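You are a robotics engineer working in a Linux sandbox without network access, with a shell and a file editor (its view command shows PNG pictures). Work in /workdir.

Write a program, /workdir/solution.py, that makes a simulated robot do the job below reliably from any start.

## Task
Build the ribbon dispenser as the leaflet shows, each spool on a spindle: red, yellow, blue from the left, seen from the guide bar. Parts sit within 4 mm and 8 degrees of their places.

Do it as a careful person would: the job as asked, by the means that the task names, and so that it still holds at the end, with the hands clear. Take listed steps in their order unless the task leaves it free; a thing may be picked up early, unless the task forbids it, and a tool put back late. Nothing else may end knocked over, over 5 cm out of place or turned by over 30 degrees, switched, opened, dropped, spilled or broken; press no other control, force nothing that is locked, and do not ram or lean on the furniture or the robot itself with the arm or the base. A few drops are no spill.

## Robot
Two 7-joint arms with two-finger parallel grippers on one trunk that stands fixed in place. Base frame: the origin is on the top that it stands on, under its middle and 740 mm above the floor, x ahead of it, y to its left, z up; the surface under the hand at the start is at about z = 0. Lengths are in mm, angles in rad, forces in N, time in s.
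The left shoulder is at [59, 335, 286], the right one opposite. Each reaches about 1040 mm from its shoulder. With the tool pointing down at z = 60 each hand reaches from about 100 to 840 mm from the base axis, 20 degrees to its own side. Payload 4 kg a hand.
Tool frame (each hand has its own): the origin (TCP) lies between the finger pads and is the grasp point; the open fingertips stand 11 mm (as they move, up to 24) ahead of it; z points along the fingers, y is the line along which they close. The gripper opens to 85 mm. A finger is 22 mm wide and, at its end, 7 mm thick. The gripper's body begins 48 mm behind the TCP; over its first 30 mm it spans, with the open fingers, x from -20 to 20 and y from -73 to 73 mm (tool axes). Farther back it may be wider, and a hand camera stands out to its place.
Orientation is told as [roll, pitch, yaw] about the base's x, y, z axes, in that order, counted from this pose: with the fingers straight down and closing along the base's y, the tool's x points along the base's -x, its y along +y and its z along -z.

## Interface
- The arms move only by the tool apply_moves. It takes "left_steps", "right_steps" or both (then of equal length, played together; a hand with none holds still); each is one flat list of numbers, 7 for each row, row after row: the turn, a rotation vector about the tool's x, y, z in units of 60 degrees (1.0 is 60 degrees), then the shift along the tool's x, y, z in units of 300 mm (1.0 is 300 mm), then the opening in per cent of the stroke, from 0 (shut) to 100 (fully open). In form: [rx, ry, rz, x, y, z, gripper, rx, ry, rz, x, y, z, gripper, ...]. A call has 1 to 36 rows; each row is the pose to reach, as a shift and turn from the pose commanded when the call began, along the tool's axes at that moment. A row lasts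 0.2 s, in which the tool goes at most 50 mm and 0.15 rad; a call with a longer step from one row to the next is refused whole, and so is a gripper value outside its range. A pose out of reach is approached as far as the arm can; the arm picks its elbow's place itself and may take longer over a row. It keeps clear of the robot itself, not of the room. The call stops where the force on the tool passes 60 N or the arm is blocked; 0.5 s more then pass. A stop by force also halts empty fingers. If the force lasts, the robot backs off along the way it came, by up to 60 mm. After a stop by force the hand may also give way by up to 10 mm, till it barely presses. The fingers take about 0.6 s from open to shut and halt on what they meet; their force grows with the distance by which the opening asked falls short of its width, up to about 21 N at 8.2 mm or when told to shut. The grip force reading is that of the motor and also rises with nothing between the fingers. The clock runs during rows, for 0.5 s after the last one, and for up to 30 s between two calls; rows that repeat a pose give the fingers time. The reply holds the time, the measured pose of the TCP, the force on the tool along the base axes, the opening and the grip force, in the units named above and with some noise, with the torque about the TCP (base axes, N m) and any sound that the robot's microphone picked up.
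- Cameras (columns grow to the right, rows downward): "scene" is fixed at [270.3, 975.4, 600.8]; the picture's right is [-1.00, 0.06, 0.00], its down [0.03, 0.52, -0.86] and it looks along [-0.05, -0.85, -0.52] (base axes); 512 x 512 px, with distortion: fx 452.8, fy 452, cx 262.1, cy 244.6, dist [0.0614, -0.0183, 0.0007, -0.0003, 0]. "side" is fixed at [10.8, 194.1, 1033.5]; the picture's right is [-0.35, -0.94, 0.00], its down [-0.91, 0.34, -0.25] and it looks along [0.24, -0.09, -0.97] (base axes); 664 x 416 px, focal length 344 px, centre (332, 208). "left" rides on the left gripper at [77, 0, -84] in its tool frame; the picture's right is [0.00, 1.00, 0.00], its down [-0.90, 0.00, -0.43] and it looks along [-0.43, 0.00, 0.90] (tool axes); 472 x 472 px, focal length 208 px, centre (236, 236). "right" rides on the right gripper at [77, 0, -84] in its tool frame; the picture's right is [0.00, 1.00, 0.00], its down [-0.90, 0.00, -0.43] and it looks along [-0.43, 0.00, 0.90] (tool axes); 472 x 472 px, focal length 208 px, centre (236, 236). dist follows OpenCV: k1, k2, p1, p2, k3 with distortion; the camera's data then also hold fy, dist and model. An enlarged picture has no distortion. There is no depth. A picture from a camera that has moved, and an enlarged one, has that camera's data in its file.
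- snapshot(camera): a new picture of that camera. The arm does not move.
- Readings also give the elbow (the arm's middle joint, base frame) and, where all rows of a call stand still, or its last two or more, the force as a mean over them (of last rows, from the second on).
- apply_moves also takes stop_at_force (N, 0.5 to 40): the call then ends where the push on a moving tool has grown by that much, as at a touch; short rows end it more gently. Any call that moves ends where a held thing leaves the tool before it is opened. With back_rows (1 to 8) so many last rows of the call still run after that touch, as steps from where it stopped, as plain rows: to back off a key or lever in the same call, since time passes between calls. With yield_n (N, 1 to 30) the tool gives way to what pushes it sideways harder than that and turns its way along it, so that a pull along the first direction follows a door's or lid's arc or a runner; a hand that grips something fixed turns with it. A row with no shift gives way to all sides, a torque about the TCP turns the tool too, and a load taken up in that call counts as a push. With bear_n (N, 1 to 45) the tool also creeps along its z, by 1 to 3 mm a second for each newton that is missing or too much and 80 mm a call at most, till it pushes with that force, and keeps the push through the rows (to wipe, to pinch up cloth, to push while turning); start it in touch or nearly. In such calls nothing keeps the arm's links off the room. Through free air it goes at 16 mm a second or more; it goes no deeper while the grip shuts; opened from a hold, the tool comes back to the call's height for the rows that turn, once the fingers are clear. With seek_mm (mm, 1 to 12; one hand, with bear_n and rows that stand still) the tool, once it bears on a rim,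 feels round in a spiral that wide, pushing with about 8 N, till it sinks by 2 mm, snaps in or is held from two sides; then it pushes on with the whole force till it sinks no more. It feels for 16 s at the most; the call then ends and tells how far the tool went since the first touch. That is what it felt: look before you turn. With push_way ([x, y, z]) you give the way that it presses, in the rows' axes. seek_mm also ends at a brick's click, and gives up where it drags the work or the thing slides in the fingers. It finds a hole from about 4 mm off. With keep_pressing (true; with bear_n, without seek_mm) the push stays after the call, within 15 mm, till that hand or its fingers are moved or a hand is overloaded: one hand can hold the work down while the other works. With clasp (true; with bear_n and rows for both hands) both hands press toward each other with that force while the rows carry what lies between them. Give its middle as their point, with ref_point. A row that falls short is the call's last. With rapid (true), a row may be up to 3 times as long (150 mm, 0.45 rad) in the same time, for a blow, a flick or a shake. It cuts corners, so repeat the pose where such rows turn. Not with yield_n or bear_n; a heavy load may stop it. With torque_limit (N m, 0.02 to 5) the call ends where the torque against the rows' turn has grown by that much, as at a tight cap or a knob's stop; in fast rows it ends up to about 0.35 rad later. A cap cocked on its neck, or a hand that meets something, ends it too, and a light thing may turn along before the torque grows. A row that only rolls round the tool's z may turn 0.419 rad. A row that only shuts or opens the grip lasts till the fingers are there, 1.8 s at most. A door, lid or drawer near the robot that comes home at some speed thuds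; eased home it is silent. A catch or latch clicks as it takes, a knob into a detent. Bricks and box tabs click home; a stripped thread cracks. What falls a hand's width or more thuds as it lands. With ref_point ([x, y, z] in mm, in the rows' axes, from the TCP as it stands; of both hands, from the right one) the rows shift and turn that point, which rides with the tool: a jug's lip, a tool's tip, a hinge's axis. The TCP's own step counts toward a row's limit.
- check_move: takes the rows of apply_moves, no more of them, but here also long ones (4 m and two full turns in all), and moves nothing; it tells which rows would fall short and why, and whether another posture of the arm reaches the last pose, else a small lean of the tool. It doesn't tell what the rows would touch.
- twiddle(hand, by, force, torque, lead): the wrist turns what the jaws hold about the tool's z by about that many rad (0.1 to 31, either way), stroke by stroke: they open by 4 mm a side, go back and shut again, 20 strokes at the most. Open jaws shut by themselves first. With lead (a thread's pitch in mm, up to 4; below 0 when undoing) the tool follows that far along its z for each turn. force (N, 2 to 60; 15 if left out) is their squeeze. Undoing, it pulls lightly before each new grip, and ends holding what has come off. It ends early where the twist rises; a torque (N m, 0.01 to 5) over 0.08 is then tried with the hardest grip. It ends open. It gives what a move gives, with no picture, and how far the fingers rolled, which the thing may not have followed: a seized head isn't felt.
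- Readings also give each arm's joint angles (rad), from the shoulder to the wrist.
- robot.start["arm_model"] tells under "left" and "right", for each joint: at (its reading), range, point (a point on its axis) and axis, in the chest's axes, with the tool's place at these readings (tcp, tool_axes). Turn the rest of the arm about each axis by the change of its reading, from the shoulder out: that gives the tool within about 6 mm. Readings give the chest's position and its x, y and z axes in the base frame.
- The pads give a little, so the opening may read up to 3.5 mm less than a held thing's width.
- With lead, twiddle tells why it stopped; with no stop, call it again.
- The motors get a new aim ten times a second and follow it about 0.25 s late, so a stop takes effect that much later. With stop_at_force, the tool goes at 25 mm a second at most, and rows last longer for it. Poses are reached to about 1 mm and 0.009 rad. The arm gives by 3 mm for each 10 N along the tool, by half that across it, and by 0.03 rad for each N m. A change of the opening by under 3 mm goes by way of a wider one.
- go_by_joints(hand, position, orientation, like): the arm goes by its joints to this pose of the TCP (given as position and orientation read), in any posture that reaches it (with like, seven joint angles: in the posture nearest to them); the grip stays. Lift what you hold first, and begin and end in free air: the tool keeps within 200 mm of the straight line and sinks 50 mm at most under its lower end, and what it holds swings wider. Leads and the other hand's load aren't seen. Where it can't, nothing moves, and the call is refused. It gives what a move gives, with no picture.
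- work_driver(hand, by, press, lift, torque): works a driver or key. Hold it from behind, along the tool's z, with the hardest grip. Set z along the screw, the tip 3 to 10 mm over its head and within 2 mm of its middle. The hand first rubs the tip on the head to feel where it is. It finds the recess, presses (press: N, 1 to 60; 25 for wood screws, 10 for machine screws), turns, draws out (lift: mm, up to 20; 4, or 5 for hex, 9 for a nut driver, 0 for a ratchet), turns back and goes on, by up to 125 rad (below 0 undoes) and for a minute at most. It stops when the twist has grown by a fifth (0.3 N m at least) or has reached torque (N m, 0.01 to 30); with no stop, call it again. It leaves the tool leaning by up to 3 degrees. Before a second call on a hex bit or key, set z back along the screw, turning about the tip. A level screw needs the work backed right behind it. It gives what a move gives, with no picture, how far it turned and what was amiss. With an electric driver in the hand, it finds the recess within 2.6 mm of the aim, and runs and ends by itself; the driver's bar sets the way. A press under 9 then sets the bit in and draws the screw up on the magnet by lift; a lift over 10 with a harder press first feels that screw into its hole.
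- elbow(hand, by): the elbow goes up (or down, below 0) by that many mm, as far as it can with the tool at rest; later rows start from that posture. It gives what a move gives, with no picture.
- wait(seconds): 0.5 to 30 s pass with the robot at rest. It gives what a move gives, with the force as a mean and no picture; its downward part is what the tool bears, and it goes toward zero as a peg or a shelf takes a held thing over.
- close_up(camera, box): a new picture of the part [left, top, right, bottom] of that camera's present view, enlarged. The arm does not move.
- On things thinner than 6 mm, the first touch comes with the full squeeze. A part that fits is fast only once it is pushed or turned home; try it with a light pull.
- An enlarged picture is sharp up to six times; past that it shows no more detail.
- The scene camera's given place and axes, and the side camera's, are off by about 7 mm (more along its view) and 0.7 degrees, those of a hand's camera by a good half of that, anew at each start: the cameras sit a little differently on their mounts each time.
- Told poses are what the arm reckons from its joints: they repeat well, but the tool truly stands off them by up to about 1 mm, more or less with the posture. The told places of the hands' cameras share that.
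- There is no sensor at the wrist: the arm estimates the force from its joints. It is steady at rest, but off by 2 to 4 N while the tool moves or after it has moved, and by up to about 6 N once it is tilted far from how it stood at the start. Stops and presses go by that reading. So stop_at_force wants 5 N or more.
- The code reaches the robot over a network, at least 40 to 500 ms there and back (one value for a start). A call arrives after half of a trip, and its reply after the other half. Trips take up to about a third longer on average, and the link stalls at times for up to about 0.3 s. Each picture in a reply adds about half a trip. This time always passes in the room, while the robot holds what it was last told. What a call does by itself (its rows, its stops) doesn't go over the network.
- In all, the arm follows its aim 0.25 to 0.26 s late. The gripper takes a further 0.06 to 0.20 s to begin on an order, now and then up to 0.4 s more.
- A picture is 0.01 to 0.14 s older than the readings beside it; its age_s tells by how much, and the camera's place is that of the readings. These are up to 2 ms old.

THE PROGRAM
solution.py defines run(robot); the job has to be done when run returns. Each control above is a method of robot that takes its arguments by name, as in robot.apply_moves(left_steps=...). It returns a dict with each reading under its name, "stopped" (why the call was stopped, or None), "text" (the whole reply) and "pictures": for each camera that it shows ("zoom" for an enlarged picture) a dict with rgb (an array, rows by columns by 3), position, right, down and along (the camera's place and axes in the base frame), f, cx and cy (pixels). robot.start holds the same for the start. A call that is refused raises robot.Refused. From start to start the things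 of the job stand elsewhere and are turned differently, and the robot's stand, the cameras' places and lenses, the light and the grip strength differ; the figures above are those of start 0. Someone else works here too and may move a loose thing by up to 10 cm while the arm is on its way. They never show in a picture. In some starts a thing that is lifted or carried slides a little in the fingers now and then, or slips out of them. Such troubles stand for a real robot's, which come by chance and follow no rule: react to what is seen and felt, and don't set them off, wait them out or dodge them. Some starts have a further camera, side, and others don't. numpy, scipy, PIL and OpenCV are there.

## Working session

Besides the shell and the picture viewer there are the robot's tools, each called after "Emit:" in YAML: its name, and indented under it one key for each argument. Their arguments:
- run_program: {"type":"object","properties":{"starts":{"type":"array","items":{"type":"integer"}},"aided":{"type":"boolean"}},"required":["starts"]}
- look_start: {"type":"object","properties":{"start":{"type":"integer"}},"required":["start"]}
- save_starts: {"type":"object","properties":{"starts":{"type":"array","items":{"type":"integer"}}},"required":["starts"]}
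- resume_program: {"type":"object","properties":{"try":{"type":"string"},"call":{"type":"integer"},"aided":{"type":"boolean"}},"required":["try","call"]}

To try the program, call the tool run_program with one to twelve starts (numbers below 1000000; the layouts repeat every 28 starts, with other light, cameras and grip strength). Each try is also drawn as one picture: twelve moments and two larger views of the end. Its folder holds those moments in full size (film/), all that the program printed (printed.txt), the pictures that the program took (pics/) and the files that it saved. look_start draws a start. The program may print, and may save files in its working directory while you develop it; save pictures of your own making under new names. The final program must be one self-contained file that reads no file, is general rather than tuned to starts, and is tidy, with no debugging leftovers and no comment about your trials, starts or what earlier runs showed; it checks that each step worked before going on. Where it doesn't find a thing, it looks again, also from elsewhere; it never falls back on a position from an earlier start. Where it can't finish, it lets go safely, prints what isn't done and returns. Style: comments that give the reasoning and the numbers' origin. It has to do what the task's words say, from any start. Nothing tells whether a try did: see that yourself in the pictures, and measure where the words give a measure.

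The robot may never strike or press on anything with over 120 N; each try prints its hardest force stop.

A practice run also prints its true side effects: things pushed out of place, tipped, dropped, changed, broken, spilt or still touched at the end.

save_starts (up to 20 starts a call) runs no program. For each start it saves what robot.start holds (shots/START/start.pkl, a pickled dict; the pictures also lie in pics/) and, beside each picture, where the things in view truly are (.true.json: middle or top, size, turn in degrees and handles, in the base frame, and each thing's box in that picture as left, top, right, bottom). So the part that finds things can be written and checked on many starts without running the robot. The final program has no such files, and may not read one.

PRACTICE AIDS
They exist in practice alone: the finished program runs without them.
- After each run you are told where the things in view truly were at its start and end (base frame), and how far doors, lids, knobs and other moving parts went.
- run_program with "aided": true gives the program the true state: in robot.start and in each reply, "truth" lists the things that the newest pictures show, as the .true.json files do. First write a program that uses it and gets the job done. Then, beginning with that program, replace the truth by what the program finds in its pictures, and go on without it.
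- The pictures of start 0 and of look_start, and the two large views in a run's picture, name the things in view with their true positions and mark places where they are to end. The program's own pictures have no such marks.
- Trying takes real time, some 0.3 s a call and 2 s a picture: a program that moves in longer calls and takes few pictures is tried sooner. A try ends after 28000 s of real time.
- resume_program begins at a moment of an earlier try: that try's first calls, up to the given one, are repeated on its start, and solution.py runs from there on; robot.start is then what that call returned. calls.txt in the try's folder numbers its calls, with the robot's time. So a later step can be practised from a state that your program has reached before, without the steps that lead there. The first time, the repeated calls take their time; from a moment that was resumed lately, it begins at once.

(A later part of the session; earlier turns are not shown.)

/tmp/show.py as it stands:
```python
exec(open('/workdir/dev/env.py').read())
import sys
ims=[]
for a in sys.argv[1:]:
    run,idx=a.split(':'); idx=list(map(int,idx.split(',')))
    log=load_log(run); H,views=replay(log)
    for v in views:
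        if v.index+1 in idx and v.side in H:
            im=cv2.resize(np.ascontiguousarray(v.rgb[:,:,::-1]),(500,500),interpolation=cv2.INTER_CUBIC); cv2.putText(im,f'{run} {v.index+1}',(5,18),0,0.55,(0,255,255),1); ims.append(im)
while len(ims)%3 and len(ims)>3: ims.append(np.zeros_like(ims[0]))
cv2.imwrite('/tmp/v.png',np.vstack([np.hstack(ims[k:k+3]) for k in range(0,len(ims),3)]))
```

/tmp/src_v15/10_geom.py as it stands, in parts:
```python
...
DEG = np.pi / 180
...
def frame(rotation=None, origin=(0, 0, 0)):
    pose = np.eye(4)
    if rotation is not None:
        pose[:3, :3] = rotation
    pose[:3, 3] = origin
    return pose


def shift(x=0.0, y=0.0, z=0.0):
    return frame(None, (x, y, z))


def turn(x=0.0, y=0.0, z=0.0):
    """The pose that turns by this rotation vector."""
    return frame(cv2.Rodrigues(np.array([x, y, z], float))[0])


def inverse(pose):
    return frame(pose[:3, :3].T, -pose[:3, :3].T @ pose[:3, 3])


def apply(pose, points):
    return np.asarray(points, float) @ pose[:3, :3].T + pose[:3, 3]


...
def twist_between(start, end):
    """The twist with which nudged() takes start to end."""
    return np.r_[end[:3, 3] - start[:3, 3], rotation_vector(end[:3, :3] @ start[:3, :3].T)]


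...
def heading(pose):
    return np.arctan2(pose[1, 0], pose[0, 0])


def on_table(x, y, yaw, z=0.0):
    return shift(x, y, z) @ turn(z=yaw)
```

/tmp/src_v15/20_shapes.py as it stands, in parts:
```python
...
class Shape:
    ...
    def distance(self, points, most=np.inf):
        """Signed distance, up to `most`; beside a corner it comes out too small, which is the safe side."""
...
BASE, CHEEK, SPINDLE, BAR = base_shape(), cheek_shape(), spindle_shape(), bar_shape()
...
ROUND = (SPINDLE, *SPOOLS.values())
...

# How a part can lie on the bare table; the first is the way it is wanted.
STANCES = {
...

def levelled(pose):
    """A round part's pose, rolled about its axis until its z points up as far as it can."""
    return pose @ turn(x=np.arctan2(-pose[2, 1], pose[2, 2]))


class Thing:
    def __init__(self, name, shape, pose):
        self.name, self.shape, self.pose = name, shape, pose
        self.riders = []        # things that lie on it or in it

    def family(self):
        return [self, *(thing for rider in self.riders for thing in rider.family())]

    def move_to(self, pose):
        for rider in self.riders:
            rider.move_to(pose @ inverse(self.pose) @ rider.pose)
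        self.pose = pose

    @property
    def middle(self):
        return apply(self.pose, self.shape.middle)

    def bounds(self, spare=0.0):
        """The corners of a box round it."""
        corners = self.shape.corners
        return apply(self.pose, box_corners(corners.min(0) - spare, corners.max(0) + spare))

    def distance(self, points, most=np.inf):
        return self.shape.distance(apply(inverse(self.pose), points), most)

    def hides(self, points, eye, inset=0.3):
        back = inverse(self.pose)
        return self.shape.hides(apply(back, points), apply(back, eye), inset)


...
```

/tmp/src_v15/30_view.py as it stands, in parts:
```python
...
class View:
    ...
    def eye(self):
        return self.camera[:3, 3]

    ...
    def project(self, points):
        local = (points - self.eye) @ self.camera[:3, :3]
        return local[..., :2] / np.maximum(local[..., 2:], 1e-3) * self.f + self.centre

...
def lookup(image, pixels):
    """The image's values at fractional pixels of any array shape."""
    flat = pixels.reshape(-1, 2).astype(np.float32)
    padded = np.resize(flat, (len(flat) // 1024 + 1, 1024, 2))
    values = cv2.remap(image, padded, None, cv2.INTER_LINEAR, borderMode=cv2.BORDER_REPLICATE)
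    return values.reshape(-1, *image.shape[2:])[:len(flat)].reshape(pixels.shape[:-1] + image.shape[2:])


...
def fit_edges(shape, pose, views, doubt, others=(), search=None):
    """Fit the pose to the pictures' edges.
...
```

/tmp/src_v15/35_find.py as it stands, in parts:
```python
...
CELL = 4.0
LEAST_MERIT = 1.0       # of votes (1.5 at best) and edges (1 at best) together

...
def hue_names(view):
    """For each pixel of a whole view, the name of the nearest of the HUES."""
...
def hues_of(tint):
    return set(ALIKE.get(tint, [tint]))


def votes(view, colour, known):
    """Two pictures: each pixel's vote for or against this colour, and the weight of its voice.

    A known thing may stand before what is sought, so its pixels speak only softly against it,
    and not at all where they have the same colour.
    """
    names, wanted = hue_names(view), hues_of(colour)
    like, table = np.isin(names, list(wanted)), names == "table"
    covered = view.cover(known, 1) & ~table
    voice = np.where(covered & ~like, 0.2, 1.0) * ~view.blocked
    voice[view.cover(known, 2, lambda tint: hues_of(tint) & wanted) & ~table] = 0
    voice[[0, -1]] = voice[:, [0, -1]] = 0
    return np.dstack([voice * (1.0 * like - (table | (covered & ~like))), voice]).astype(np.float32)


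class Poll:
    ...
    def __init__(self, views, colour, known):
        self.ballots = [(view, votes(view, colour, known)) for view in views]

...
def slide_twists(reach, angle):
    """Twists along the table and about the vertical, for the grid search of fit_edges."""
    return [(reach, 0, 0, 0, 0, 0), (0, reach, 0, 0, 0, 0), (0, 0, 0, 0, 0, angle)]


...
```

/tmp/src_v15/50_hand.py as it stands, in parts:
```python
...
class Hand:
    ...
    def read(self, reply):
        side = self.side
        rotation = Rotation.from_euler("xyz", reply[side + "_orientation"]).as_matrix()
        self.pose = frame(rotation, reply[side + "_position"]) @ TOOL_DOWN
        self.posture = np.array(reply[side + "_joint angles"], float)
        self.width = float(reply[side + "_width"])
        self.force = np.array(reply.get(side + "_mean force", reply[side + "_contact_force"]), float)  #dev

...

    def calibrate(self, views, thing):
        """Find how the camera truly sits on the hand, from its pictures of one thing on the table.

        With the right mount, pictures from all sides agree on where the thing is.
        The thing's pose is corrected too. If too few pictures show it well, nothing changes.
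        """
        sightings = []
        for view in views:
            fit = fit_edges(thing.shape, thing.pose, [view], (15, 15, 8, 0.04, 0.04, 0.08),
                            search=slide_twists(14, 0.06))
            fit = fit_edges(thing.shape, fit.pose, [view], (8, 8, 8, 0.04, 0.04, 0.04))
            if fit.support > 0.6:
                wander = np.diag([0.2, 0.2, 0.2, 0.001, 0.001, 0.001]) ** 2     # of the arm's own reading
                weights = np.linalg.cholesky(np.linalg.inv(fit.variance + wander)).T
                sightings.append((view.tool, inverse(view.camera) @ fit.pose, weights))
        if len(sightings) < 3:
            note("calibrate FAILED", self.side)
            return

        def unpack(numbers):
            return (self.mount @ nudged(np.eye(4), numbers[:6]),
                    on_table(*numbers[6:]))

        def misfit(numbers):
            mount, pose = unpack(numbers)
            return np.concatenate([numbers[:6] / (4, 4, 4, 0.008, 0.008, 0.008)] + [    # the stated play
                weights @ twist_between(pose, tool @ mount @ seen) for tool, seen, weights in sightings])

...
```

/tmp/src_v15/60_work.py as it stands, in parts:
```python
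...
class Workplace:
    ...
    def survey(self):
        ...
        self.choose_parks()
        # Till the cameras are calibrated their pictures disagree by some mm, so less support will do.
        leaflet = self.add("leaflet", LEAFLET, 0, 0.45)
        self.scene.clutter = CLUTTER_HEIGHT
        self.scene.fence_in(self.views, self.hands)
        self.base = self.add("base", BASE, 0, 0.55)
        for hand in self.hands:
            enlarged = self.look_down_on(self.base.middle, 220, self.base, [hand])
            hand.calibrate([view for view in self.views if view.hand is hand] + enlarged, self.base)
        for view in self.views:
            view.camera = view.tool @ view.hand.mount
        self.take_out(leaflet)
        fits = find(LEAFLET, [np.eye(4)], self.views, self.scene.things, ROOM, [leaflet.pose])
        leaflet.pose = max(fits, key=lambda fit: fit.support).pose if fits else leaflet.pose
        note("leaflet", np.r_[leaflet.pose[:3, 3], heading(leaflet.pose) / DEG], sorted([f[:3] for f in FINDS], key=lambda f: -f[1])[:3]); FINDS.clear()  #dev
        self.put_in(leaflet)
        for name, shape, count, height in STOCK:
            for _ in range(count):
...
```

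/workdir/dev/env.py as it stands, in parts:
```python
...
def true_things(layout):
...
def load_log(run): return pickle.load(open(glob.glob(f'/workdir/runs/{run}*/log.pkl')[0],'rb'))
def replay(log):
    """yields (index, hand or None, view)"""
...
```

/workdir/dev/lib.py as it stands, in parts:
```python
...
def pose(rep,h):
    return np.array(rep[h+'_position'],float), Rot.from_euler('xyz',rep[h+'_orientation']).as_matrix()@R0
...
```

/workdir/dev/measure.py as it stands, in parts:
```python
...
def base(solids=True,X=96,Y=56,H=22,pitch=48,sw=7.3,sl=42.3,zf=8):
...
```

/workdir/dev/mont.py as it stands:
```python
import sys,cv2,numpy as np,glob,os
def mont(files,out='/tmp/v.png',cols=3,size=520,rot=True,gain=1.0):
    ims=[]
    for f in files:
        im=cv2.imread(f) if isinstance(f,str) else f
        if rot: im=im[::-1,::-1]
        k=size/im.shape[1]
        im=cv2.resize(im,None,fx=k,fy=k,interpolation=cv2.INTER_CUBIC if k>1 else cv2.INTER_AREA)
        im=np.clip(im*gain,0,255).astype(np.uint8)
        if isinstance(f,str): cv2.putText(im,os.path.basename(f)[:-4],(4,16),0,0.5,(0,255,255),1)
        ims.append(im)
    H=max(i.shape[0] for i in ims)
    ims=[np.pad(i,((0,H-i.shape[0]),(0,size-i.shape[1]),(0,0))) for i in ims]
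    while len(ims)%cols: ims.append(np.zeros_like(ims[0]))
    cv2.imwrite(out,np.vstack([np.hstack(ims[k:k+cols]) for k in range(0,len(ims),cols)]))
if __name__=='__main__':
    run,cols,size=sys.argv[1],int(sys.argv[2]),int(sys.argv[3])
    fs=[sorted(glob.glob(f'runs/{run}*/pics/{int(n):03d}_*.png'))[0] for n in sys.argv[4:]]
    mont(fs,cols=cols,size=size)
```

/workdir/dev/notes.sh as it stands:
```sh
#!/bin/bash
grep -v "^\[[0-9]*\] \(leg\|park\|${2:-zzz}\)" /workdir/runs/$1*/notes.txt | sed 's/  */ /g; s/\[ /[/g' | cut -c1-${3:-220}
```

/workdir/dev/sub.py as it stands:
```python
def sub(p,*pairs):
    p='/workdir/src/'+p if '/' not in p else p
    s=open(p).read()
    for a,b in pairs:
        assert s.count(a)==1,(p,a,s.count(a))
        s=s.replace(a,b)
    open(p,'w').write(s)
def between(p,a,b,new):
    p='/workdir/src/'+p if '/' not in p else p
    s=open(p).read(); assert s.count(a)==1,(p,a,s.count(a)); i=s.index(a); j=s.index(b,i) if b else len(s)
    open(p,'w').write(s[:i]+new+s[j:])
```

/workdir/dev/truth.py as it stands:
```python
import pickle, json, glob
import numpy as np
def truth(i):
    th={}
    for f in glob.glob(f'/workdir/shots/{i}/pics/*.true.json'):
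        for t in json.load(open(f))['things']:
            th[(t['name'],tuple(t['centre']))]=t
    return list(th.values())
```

```bash
cd /workdir; bash dev/notes.sh 015_start11 'load free\|width' 200 | head -50; python3 - <<'E'
exec(open('/workdir/dev/env.py').read())
for t in true_things(11): print(t.name,t.pose[:3,3],round(heading(t.pose)/DEG))
log=load_log('015_start11')
for i in range(349,363):
    m,k,r=log[i]; print(i,m,{a:b for a,b in k.items() if 'steps' not in a}, r.get('right_position'), r.get('right_width'), r.get('right_contact_force'), r.get('stopped'))
E
```

```text
[15] find leaflet [617.11 235.12 1.4 -94.65] [(0.86, 0.92, 587), (0.86, 0.92, 587), (0.86, 0.92, 587)]
[15] find base [245.2 230.2 -0.22 -3.07] [(1.14, 0.98, 1275), (1.14, 0.98, 1275), (0.52, 0.48, 190)]
[25] calibrate left 9 [-2.17 0.8 -1.43] [2.24 4.94 0.42] 79.1
[36] calibrate right 9 [-1.03 0. -1.77] [-3.22 4.81 -8.38] 69.69
[36] leaflet [617.29 235.39 2.15 -94.94] [(0.85, 0.94, 990), (0.85, 0.94, 990), (0.85, 0.94, 990)]
[36] find red spool [256.07 389.29 38.06 -92.86] [(0.65, 0.9, 1303), (0.65, 0.9, 1303), (0.65, 0.89, 1304)]
[36] find yellow spool [343.98 385.73 37.93 -92.47] [(0.72, 0.91, 1225), (0.72, 0.91, 1220), (0.72, 0.91, 1225)]
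[36] find blue spool [168.03 392.73 38.05 87.81] [(0.44, 0.9, 1329), (0.44, 0.9, 1317), (0.44, 0.9, 1329)]
[36] find spool rest [253.68 389.34 0.2 87.71] [(0.91, 0.93, 2441), (0.91, 0.93, 2438), (0.78, 0.68, 2822)]
[36] find spindle rest [383.9 -75.72 0.58 95.74] [(0.91, 0.87, 1198), (0.91, 0.87, 1197), (0.85, 0.57, 504)]
[36] find bar [435.39 143.73 9.12 77.15] [(1.11, 0.95, 1099), (1.11, 0.95, 1099), (0.79, 0.77, 317)]
[36] find cheek [234.13 -31.54 -0.09 106.38] [(1.09, 0.93, 893), (1.07, 0.93, 805), (1.04, 0.87, 437)]
[36] find cheek [125.1 47.54 0.55 -98.06] [(1.07, 0.93, 805), (1.06, 0.88, 426), (0.96, 0.93, 330)]
[36] find cheek [259.72 -129.63 -0.05 -102.96] [(1.06, 0.88, 426), (0.96, 0.93, 330), (0.94, 0.53, 415)]
[36] find cheek [121.65 -116.63 -0.1 -123.38] [(0.96, 0.93, 330), (0.77, 0.55, 355), (0.77, 0.52, 344)]
[36] front 9.61
[36] front 9.43
[36] take cheek right 0. 0.07 0.
[39] measure cheek 0.88 445 [-0.35 -0.46 0.34 -0.7 -1.39 7.96]
[41] measure cheek 0.88 423 [-0.24 0.13 -0.15 -0.14 0.04 0.23]
[48] load cheek 0.9 323 [-0.08 -0.09 -0.38 -5.43 3.18 3.18]
[49] measure base 0.99 764 [-0.29 0.27 0.17 -0.77 1.35 -0.5 ]
[51] load cheek 0.92 319 [-0.01 -0.01 0.01 0.02 -0.37 -0.1 ]
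[52] measure base 0.97 672 [0.34 -0.09 -0.34 0.53 -1.49 0.15]
[54] lower stopped in row 5 (right hand): the force on the tool changed by as much as was asked; the commanded pose now lies on the row's line, as far along as the tool got [-0.02 -0.64 5.07] [-1. 0.8
[55] seek None [0.56 -2.61 4.37] [-1.09 -1.28 8.63]
[55] TROUBLE the cheek does not go into its place
[61] load cheek 0.91 307 [-0.15 -0.01 3.93 3.14 7.06 -10.4 ]
[61] TROUBLE the cheek has slid in the fingers
[65] load cheek 0.88 326 [-0.04 0. 0.01 -0.54 -0.62 -0.25]
[66] measure base 0.98 767 [-0.52 2.48 0.33 -0.22 0.44 18.21]
[68] load cheek 0.9 328 [0.02 -0.01 -0.01 0.15 0.32 -0.23]
[69] measure base 0.96 667 [-0.04 -0.43 -0.06 0.04 -0.74 -0.36]
[71] lower None [0.17 -0.28 0.37] [-1.1 -0.5 5.3]
[76] measure base 0.98 815 [0.31 0.04 -0.17 -1.68 0.26 -0.11]
[76] seated cheek 0.91 269 [-0.14 -0.24 0.11 1.92 -1.08 0.77]
[76] take cheek right 0.01 0.17 0.
[79] measure cheek 0.91 445 [-0.29 -0.17 0.06 -0.92 -0.58 2.22]
[81] measure cheek 0.89 419 [0.22 -0.52 -0.34 0.05 0.22 0.09]
[88] load cheek 0.9 322 [0.43 -0.2 -0.1 -0.69 5.31 0.28]
[89] measure base 0.93 799 [-0.15 -0.12 0.38 1.92 -2.2 1.06]
[91] load cheek 0.88 321 [-0.03 -0.02 0. -0.11 -0.39 0.1 ]
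[92] measure base 0.91 638 [-0.19 0.21 -0.46 1.48 1.36 -0.62]
[94] lower None [-0.22 -0.34 0.5 ] [-0.9 -0.4 4.9]
[99] measure base 0.92 856 [0.25 0.11 0.28 0.92 -1.54 0.38]
[99] seated cheek 0.91 207 [0.17 -0.01 0.06 -1.21 -0.7 3.17]
[99] take cheek left 0.31 0.14 0.
[105] measure cheek 0.9 441 [0.3 0.35 0.14 0.68 -1.26 -6.95]
[107] measure cheek 0.9 415 [-0.03 -0.09 -0.18 -0.36 -0.95 -0.59]
[114] load cheek 0.86 315 [0.16 -0.22 -0.22 -2.49 2.61 1.15]
base [245. 229.   0.] 177
cheek [126.  47.   0.] -98
cheek [235. -32.   0.] 106
cheek [ 122. -116.    0.] -124
cheek [ 260. -130.    0.] -103
spindle [341. -81.  20.] -85
red spool [256. 389.  38.] -92
spindle [384. -76.  20.] 97
yellow spool [344. 386.  38.] -92
spindle [430. -72.  20.] -84
blue spool [168. 392.  38.] -92
bar [436. 144.  10.] 77
spindle rest [385. -76.   0.] -84
ribbon carton [660. 600.   0.] -87
spool rest [254. 389.   0.] -92
leaflet [618. 236.   0.] -95
349 close_up {'camera': 'left', 'box': [94, 0, 393, 299]} None None None None
350 go_by_joints {'hand': 'left', 'position': [359.9827884761832, 328.5668486760936, 420.0000180531322], 'orientation': [-1.5460843386438938e-05, 3.961441949407174e-05, -1.9567598485584021], 'like': [-0.0, -0.031883238107876785, 0.0, 1.5287563524528256, 0.00012482410990433124, 1.6446515666491242, -1.185]} [366.1, -329.1, 665.5] 0.0 [0.9, 0.6, 1.1] None
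351 go_by_joints {'hand': 'left', 'position': [277.2078991804759, 545.2032370646423, 665.0083296780072], 'orientation': [0.4413373084795026, 0.17176110247815268, -1.1328176937052414], 'like': [-0.7853981633974483, -0.1, 0.0, 0.82, 0.0, 1.95, -1.185]} [366.1, -329.1, 665.5] 0.0 [0.3, 0.4, 1.1] None
352 go_by_joints {'hand': 'right', 'position': [434.9781656371133, 143.7961735220303, 164.0097092430335], 'orientation': [0.009329784518889106, 0.0007900181018876129, -1.795214539187354], 'like': [0.9031599615172734, 0.8119423803327722, -0.0, 1.0885060593637887, 0.008572754676824612, 1.2364628764896812, 0.44037481932835254]} [435.0, 143.9, 163.5] 0.0 [-0.5, 0.3, 2.0] None
353 apply_moves {'stop_at_force': 12.0} [434.8, 144.0, 164.2] 24.0 [-0.3, 1.0, 1.5] None
354 close_up {'camera': 'right', 'box': [151, 114, 320, 284]} None None None None
355 apply_moves {'stop_at_force': 12.0} [434.9, 144.7, 53.4] 24.0 [-1.7, 0.4, 1.4] None
356 close_up {'camera': 'right', 'box': [105, 97, 371, 363]} None None None None
357 apply_moves {'stop_at_force': 12.0} [435.5, 143.7, 38.0] 24.0 [-0.8, -0.8, 1.7] None
358 apply_moves {} [435.4, 143.7, 38.0] 8.0 [-1.3, -0.6, 1.7] None
359 apply_moves {} [435.8, 144.6, 58.1] 8.0 [-0.2, -0.6, 0.7] None
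360 apply_moves {} [435.0, 143.8, 163.6] 0.0 [-0.2, 0.1, 0.7] None
361 apply_moves {} [435.4, 144.0, 163.3] 0.0 [-0.6, 0.2, 1.2] stopped in row 1 (right hand): the held thing left the tool; the commanded pose is now the measured one
362 apply_moves {} [435.2, 144.2, 164.6] 0.0 [0.1, 0.6, 1.5] None
```

```bash
cd /workdir; python3 /tmp/show.py 015_start11:373,376,379; ls runs/015_start11; cat runs/015_start11/printed.txt | tail -30
```

```text
calls.txt
film
film.png
log.pkl
notes.txt
pics
printed.txt
solution.py
state.pkl
Trouble: the cheek does not go into its place.
Trouble: the cheek has slid in the fingers.
Trouble: the right arm on its way: the cheek has left the fingers.
Trouble: drawing back: the bar has left the fingers.
Trouble: drawing back: stopped in row 1 (right hand): the held thing left the tool; the commanded pose is now the measured one.
Not finished, as no hand can bring the bar to its place; not in place: the bar.
real s 756 cpu 113
```

View /tmp/v.png

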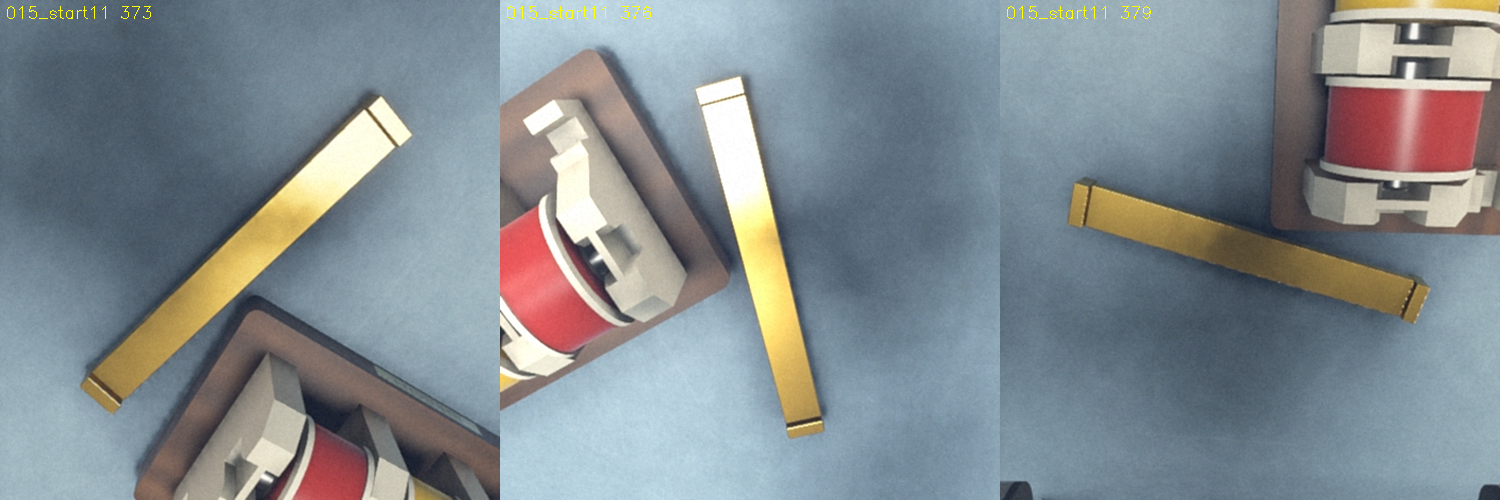

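```bash
cd /workdir; cat > /tmp/cal2.py <<'E'
exec(open('/workdir/dev/env.py').read())
log=load_log('015_start11'); H,views=replay(log)
P=on_table(245.2,230.2,-3.07*DEG)
for v in views:
    if v.side in H and 0<v.index<36:
        fit = fit_edges(BASE, P, [v], (15, 15, 8, 0.04, 0.04, 0.08), search=slide_twists(14, 0.06))
        fit = fit_edges(BASE, fit.pose, [v], (8, 8, 8, 0.04, 0.04, 0.04))
        print(v.index,v.side,'%.2f'%fit.support,fit.count,twist_between(P,fit.pose)*(1,1,1,1e3,1e3,1e3))
E
OMP_NUM_THREADS=1 python3 /tmp/cal2.py; grep -h calibrate runs/01[2-5]*/notes.txt | sed 's/  */ /g'
```

```text
3 left 1.00 251 [-0.29 -0.64  0.75  0.02 -0.39  2.48]
5 left 0.94 160 [-3.33 -2.57 -2.77  0.79  8.96 -3.78]
7 left 1.00 155 [-1.66 -0.21 -3.77  5.37 -0.07  1.07]
10 right 1.00 258 [-0.03  0.13 -0.97  0.04  0.77 -2.48]
12 right 0.99 268 [ 0.71  1.22 -2.26 -0.42  0.12 -2.64]
14 right 0.94 192 [ 0.49  0.98 -3.84 -2.91 -6.96 -2.78]
17 left 0.95 333 [-0.57 -0.15 -1.85 -3.2  -3.79  0.69]
18 left 0.95 729 [-0.73 -0.12 -1.83 -0.83 -2.53  0.03]
20 left 1.00 307 [-1.5  -1.52 -1.05  7.92 -3.32  1.51]
21 left 0.97 825 [-1.56 -1.33 -1.32  3.42  0.67  2.53]
23 left 0.98 327 [-0.05 -1.8  -1.4   0.52  1.64  2.79]
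24 left 0.96 727 [-0.13 -1.78 -1.49 -1.78  3.71  2.41]
28 right 0.97 314 [-1.51 -1.28 -2.42 -5.64  0.63 -3.49]
29 right 0.64 720 [-0.72 12.58 -2.38 -4.92  3.49 -1.59]
31 right 0.95 330 [-1.41 -0.65 -2.08  3.91  1.16 -4.23]
32 right 0.98 779 [-1.43 -0.7  -1.78  2.83  4.2  -3.89]
34 right 0.92 306 [-1.68 -1.05 -1.78 -2.6   6.93 -2.05]
35 right 0.98 723 [-1.82 -0.98 -1.41 -0.13  3.83 -0.96]
[26] calibrate left 9 [ 3.4 -0.52 3.29] [ 2.79 -12.02 0.51] 1.5
[37] calibrate right 9 [-0.77 -1.08 -2.95] [-1.67 2.49 5.42] 1.26
[26] calibrate left 8 [-0.55 -2.47 6.94] [1.89 8.56 2.58] 6.37
[38] calibrate right 9 [ 1.34 -0.49 0.67] [-10.45 -1.8 7.01] 1.92
[26] calibrate left 9 [-3.89 0.48 -8.83] [ 3.35 -3.64 -5.52] 33.9
[37] calibrate right 9 [ 0.43 -0.04 3.07] [-0.65 -0.69 9.98] 5.08
[26] calibrate left 9 [ 3.53 -0.57 3.2 ] [ 2.69 -12.04 0.27] 1.5
[37] calibrate right 9 [-0.96 -1.23 -3.1 ] [-1.8 2.23 3.7 ] 2.8
[26] calibrate left 8 [-0.5 -2.58 6.88] [1.63 8.52 2.71] 6.47
[38] calibrate right 9 [ 1.45 -0.4 0.68] [-10.47 -2.02 6.92] 1.78
[26] calibrate left 9 [-4.4 0.41 -9.2 ] [ 3.08 -1.73 -7.72] 35.45
[37] calibrate right 9 [0.5 0.14 3.16] [-0.75 0.75 6.95] 3.39
[26] calibrate left 9 [ 3.29 -0.55 3.29] [ 2.7 -11.58 -0.11] 1.45
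[37] calibrate right 9 [-0.88 -1.67 -3.18] [-2.18 2.57 4.16] 1.72
[26] calibrate left 8 [-0.47 -2.64 6.89] [1.6 8.42 2.63] 6.41
[38] calibrate right 9 [ 0.93 -0.96 0.48] [-11.06 -1.17 5.85] 60.77
[26] calibrate left 9 [ 1.35 -1.59 3.98] [-5.56 3.84 -3.26] 1.78
[37] calibrate right 9 [ 5.58 -1.05 -4.64] [2.39 1.41 5.62] 1.57
[26] calibrate left 9 [ -4.05 0.25 -10.42] [ 1.4 -3.3 -7.08] 40.14
[37] calibrate right 9 [ 0.2 -0.04 3.18] [-0.88 0.88 7.7 ] 6.02
[26] calibrate left 7 [-0.03 -4.39 11.73] [-0.07 4.79 -2.5 ] 20.11
[39] calibrate right 9 [-1.37 2.53 0.39] [-7.39 6.8 2.34] 2.24
[26] calibrate left 9 [0.51 1.31 1.7 ] [-2.22 -1.89 -7.11] 1.13
[37] calibrate right 9 [1.74 5.51 8.09] [0.85 7.47 2.85] 2.02
[25] calibrate left 9 [-2.17 0.8 -1.43] [2.24 4.94 0.42] 79.1
[36] calibrate right 9 [-1.03 0. -1.77] [-3.22 4.81 -8.38] 69.69
[25] calibrate left 8 [-0.7 -2.59 7.06] [1.88 8.33 3.5 ] 10.5
[36] calibrate right 9 [ 1.02 -0.93 0.28] [-11.29 -3.39 8.91] 1.84
[25] calibrate left 9 [ 1.13 -1.58 3.7 ] [-5.71 4.21 -2.75] 1.29
[35] calibrate right 9 [ 5.89 -0.83 -4.85] [2.14 0.63 5.16] 1.59
[24] calibrate left 9 [ 1.54 -2.76 0.56] [ 1.25 -3.25 -4.78] 4.73
[34] calibrate right 9 [ 4.26 -1.58 -5.48] [ 4.84 -2.62 -2.6 ] 3.51
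[25] calibrate left 8 [ 0.3 -4.69 11.79] [-0.72 4.49 -4.43] 24.68
[37] calibrate right 9 [-1.49 2.26 0.48] [-8.18 5.83 2.03] 1.99
[25] calibrate left 9 [0.62 1.56 1.83] [-1.77 -3.09 -3.82] 57.59
[35] calibrate right 9 [1.14 5.33 7.86] [0.63 9.05 1.57] 29.98
```

```bash
cd /workdir; python3 - <<'E'
exec(open('/workdir/dev/env.py').read())
for k in range(28):
    T=true_things(k); C=[t for t in T if t.shape.colour=='other']; J=[t for t in T if t.shape.colour!='other' and t.name not in('leaflet',)]
    out=[]
    for c in C:
        d=[(c.distance(apply(j.pose,j.shape.corners)*(1,1,0)+(0,0,5)).min(),j.name) for j in J]
        out.append('%s %s h%.0f %s near %.0f %s'%(c.name[:9],c.pose[:2,3].round(),c.shape.corners[:,2].max(),(c.shape.corners.max(0)*2)[:2].round(),*min(d)))
    print(k,' | '.join(out))
E
```

```text
0 
1 ribbon ca [610. 650.] h80 [200. 110.] near 141 spool rest
2 
3 
4 ribbon ca [660. 600.] h80 [200. 110.] near 243 spool rest
5 
6 
7 bow carto [ 660. -480.] h110 [110.  90.] near 197 spindle rest
8 
9 ribbon ca [610. 650.] h80 [200. 110.] near 159 spool rest
10 ribbon ca [610. 650.] h80 [200. 110.] near 218 spool rest
11 ribbon ca [660. 600.] h80 [200. 110.] near 239 spool rest
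12 ribbon ca [660. 500.] h80 [200. 110.] near 247 spool rest
13 ribbon ca [660. 600.] h80 [200. 110.] near 146 spool rest
14 ribbon ca [610. 650.] h80 [200. 110.] near 202 bar
15 
16 
17 
18 bow carto [ 660. -380.] h110 [110.  90.] near 177 spindle rest
19 ribbon ca [660. 600.] h80 [200. 110.] near 199 bar
20 ribbon ca [610. 650.] h80 [200. 110.] near 179 spool rest
21 ribbon ca [610. 650.] h80 [200. 110.] near 143 spool rest
22 
23 
24 bow carto [ 660. -380.] h110 [110.  90.] near 187 spindle rest
25 bow carto [ 660. -380.] h110 [110.  90.] near 152 spindle rest
26 
27 
```

```bash
cd /workdir; cat > /tmp/e1.py <<'E'
exec(open('/workdir/dev/sub.py').read())
# ---- stances
between('20_shapes.py','# How a part can lie on the bare table','def levelled','''
def resting(shape, **rotation):
    """The shape after this turn, on the table, with its middle over the origin."""
    pose = turn(**rotation) @ shift(*-shape.middle)
    return shift(z=-apply(pose, shape.corners)[:, 2].min()) @ pose


# How a part can rest on the bare table. The first is the way it is wanted; from each of the
# others one pick and place, with the hand leaning, leads to an earlier one.
STANCES = {
    CHEEK: [np.eye(4), *(resting(CHEEK, **{axis: side * np.pi / 2}) for axis in "xy" for side in (-1, 1))],
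    BAR: [resting(BAR), resting(BAR, y=np.pi / 2), resting(BAR, x=np.pi / 2)],
    **{shape: [resting(shape), resting(shape, y=np.pi / 2)] for shape in ROUND},
}


''')
# ---- votes and tumbled poses
sub('35_find.py',('''def votes(view, colour, known):
    """Two pictures: each pixel's vote for or against this colour, and the weight of its voice.
''','''def votes(view, wanted, known):
    """Two pictures: each pixel's vote for or against the wanted hues, and the weight of its voice.
'''),('''    names, wanted = hue_names(view), hues_of(colour)
''','''    names = hue_names(view)
'''),('votes(view, colour, known)) for view','votes(view, hues_of(colour), known)) for view'),
('''LEAST_MERIT = 1.0 ''','''LEAST_MERIT = 0.9 '''))
open('/workdir/src/35_find.py','a').write('''

def sum_within(row_sums, pixels):
    """For each set of pixels, the picture's sum over their convex outline, by Green's theorem."""
    angle = np.arange(16) * np.pi / 8
    rim = np.take_along_axis(pixels, (pixels @ [np.cos(angle), np.sin(angle)]).argmax(1)[..., None], 1)
    sides = np.roll(rim, -1, 1) - rim
    samples = rim[:, :, None] + sides[:, :, None] * np.linspace(0.06, 0.94, 8)[:, None]
    return (lookup(row_sums, samples).mean(2) * sides[..., 1]).sum(1)


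def leaning_poses(shape, point, views, known, count=60, brood=30):
    """Poses near the point, turned anyhow, whose outlines cover most of the shape's colours.

    The best of many random poses are improved side by side, in ever smaller random steps.
    """
    hues = set().union(*map(hues_of, shape.tints))
    row_sums = [np.cumsum(votes(view, hues, known)[..., 0], axis=1) for view in views]
    outline = shape.pieces[0] if shape is BAR else shape.corners[ConvexHull(shape.corners).vertices]
    random = np.random.default_rng(len(known) + round(abs(point[0]) * 100))

    def rated(rotations, middles):
        corners = (outline - shape.middle) @ rotations.transpose(0, 2, 1)
        middles[:, 2] = np.maximum(middles[:, 2], -corners[..., 2].min(1))      # not through the table
        return sum(sum_within(sums, view.project(corners + middles[:, None]))
                   for view, sums in zip(views, row_sums))

    size = 2 * count * brood
    rotations = Rotation.from_quat(random.normal(size=(size, 4))).as_matrix()
    middles = np.c_[random.normal(point[:2], 10, (size, 2)), random.uniform(0, 100, size)]
    best = np.argsort(-rated(rotations, middles))[:count]
    for spread in np.geomspace(1, 0.1, 12):
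        steps = random.normal(size=(count * brood, 6)) * (5, 5, 12, 0.25, 0.25, 0.25) * spread
        steps[::brood] = 0
        parents = np.repeat(best, brood)
        rotations = Rotation.from_rotvec(steps[:, 3:]).as_matrix() @ rotations[parents]
        middles = middles[parents] + steps[:, :3]
        scores = rated(rotations, middles)
        best = scores.reshape(count, brood).argmax(1) + np.arange(count) * brood
    poses = []
    for index in best[np.argsort(-scores[best])]:
        pose = frame(rotations[index], middles[index]) @ shift(*-shape.middle)
        if not any(looks_alike(shape, pose, other, 3) for other in poses):
            poses.append(pose)
    return poses[:20]
''')
sub('20_shapes.py',('''class Thing:
''','''def looks_alike(shape, pose, other, tolerance):
    """Whether the shape fills the same space at both poses, to this many mm."""
    return shape.distance(apply(inverse(other) @ pose, shape.corners)).max() < tolerance


class Thing:
'''))
# ---- calibration
between('50_hand.py','    def calibrate(','        if len(sightings) < 3','''    def calibrate(self, views, thing, reach):
        """Find how the camera truly sits on the hand, from its pictures of one thing on the table.

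        With the right mount, pictures from all sides agree on where the thing is; now they may
        differ by `reach` mm. The thing's pose is corrected too. If too few pictures show it well,
        nothing changes.
        """
        sightings = []
        for view in views:
            view.camera = view.tool @ self.mount
            fit = fit_edges(thing.shape, thing.pose, [view], (reach, reach, reach, 0.04, 0.04, 0.08),
                            search=slide_twists(reach, reach / 230))
            fit = fit_edges(thing.shape, fit.pose, [view], (8, 8, 8, 0.04, 0.04, 0.04))
            if fit.support > 0.78:
                wander = np.diag([0.2, 0.2, 0.2, 0.001, 0.001, 0.001]) ** 2     # of the arm's own reading
                weights = np.linalg.cholesky(np.linalg.inv(fit.variance + wander)).T
                sightings.append((view.tool, inverse(view.camera) @ fit.pose, weights))
''')
sub('50_hand.py',('(4, 4, 4, 0.008, 0.008, 0.008)','(5, 5, 7, 0.008, 0.008, 0.008)'))
sub('60_work.py',('''            hand.calibrate([view for view in self.views if view.hand is hand] + enlarged, self.base)
''','''            whole = [view for view in self.views if view.hand is hand]
            hand.calibrate(whole, self.base, 14)
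            hand.calibrate(whole + enlarged, self.base, 2)      # these need a close first guess
'''))
E
python3 /tmp/e1.py
cat > /tmp/cal3.py <<'E'
exec(open('/workdir/dev/env.py').read())
for run in sys.argv[1:]:
    log=load_log(run); H,views=replay(log)
    k=int(run.split('start')[1]); base=[t for t in true_things(k) if t.name=='base'][0]
    P=base.pose; base.pose=shift(2,-2,0)@P@turn(z=0.01)
    print(run)
    V=[v for v in views if v.side in H and v.index>0][:18]
    for s,h in H.items():
        W=[v for v in V if v.side==s and v.f<210]; E=[v for v in V if v.side==s and v.f>=210]
        h.calibrate(W,base,14); h.calibrate(W+E,base,2); print('  base err',twist_between(P,base.pose)*(1,1,1,1e3,1e3,1e3))
E
OMP_NUM_THREADS=1 python3 /tmp/cal3.py 015_start11 015_start63 015_start13 015_start92 014_start6 015_start3
```

```text
015_start11
calibrate left 6 [-2.43  0.78 -1.4 ] [2.28 5.48 0.61] 0.89
calibrate left 9 [ 0.18  0.04 -0.05] [ 0.01 -0.48 -0.07] 1.29
  base err [-0.66 -0.    0.    0.    0.    2.22]
calibrate right 6 [-0.84  0.12 -1.86] [-3.16  4.49 -8.6 ] 1.08
calibrate right 9 [-0.12 -0.01  0.14] [ 0.13  0.29 -0.13] 2.1
  base err [-1.33  0.24  0.    0.    0.    6.18]
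015_start63
calibrate left 6 [ 0.39 -4.45 12.32] [ 0.19  4.18 -3.67] 8.32
calibrate left 9 [-0.03 -0.28  0.15] [-0.22  0.24 -0.23] 1.7
  base err [-0.27 -0.55  0.    0.    0.   -3.85]
calibrate right 6 [-1.32  2.3   0.22] [-8.41  5.21  2.22] 1.45
calibrate right 9 [-0.22 -0.09  0.25] [ 0.08  0.77 -0.15] 2.
  base err [-0.04 -0.35  0.    0.    0.   -0.15]
015_start13
calibrate left 6 [-0.92 -2.09  6.87] [3.24 9.38 4.08] 10.22
calibrate left 9 [ 0.13 -0.33  0.22] [-0.89 -0.51 -0.34] 1.5
  base err [ 0.32 -0.76  0.    0.    0.    4.71]
calibrate right 6 [ 1.04 -1.03  0.14] [-11.92  -3.31   8.68] 1.81
calibrate right 9 [-0.02  0.01  0.11] [ 0.33 -0.08  0.32] 1.97
  base err [ 0.04 -0.59  0.    0.    0.    6.11]
015_start92
calibrate left 6 [0.76 1.63 1.76] [-1.77 -3.14 -4.47] 1.04
calibrate left 9 [ 0.11 -0.04  0.09] [ 0.02 -0.29 -0.  ] 1.16
  base err [ 0.2   0.46  0.    0.    0.   -6.48]
calibrate right 6 [1.23 5.   7.78] [0.3  9.25 0.81] 28.57
calibrate right 9 [-0.11  0.43  0.1 ] [ 0.55 -0.15  0.78] 1.67
  base err [ 0.41 -0.48  0.    0.    0.   -5.57]
014_start6
calibrate left 6 [ -4.1   -0.02 -10.94] [ 0.18 -3.15 -7.13] 1.56
calibrate left 9 [-0.08  0.03  0.32] [0.26 0.18 0.28] 1.39
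  base err [0.21 0.01 0.   0.   0.   3.41]
calibrate right 6 [-0.21 -0.92  2.99] [-3.26  1.9   7.87] 5.86
calibrate right 9 [0.38 0.86 0.2 ] [ 2.33 -0.96  0.07] 6.13
  base err [ 0.41  0.61  0.    0.    0.   -2.87]
015_start3
calibrate left 6 [ 1.38 -2.59 -0.61] [ 0.69 -2.54 -5.75] 2.83
calibrate left 9 [ 0.27 -0.18  1.15] [ 0.52 -0.99  0.74] 4.84
  base err [ 0.22 -0.09  0.    0.    0.   10.19]
calibrate right 6 [ 4.19 -1.77 -5.66] [ 4.1  -2.31 -2.38] 3.8
calibrate right 9 [0.11 0.21 0.18] [ 0.81 -0.44 -0.25] 3.48
  base err [-0.34 -0.27  0.    0.    0.    7.07]
```

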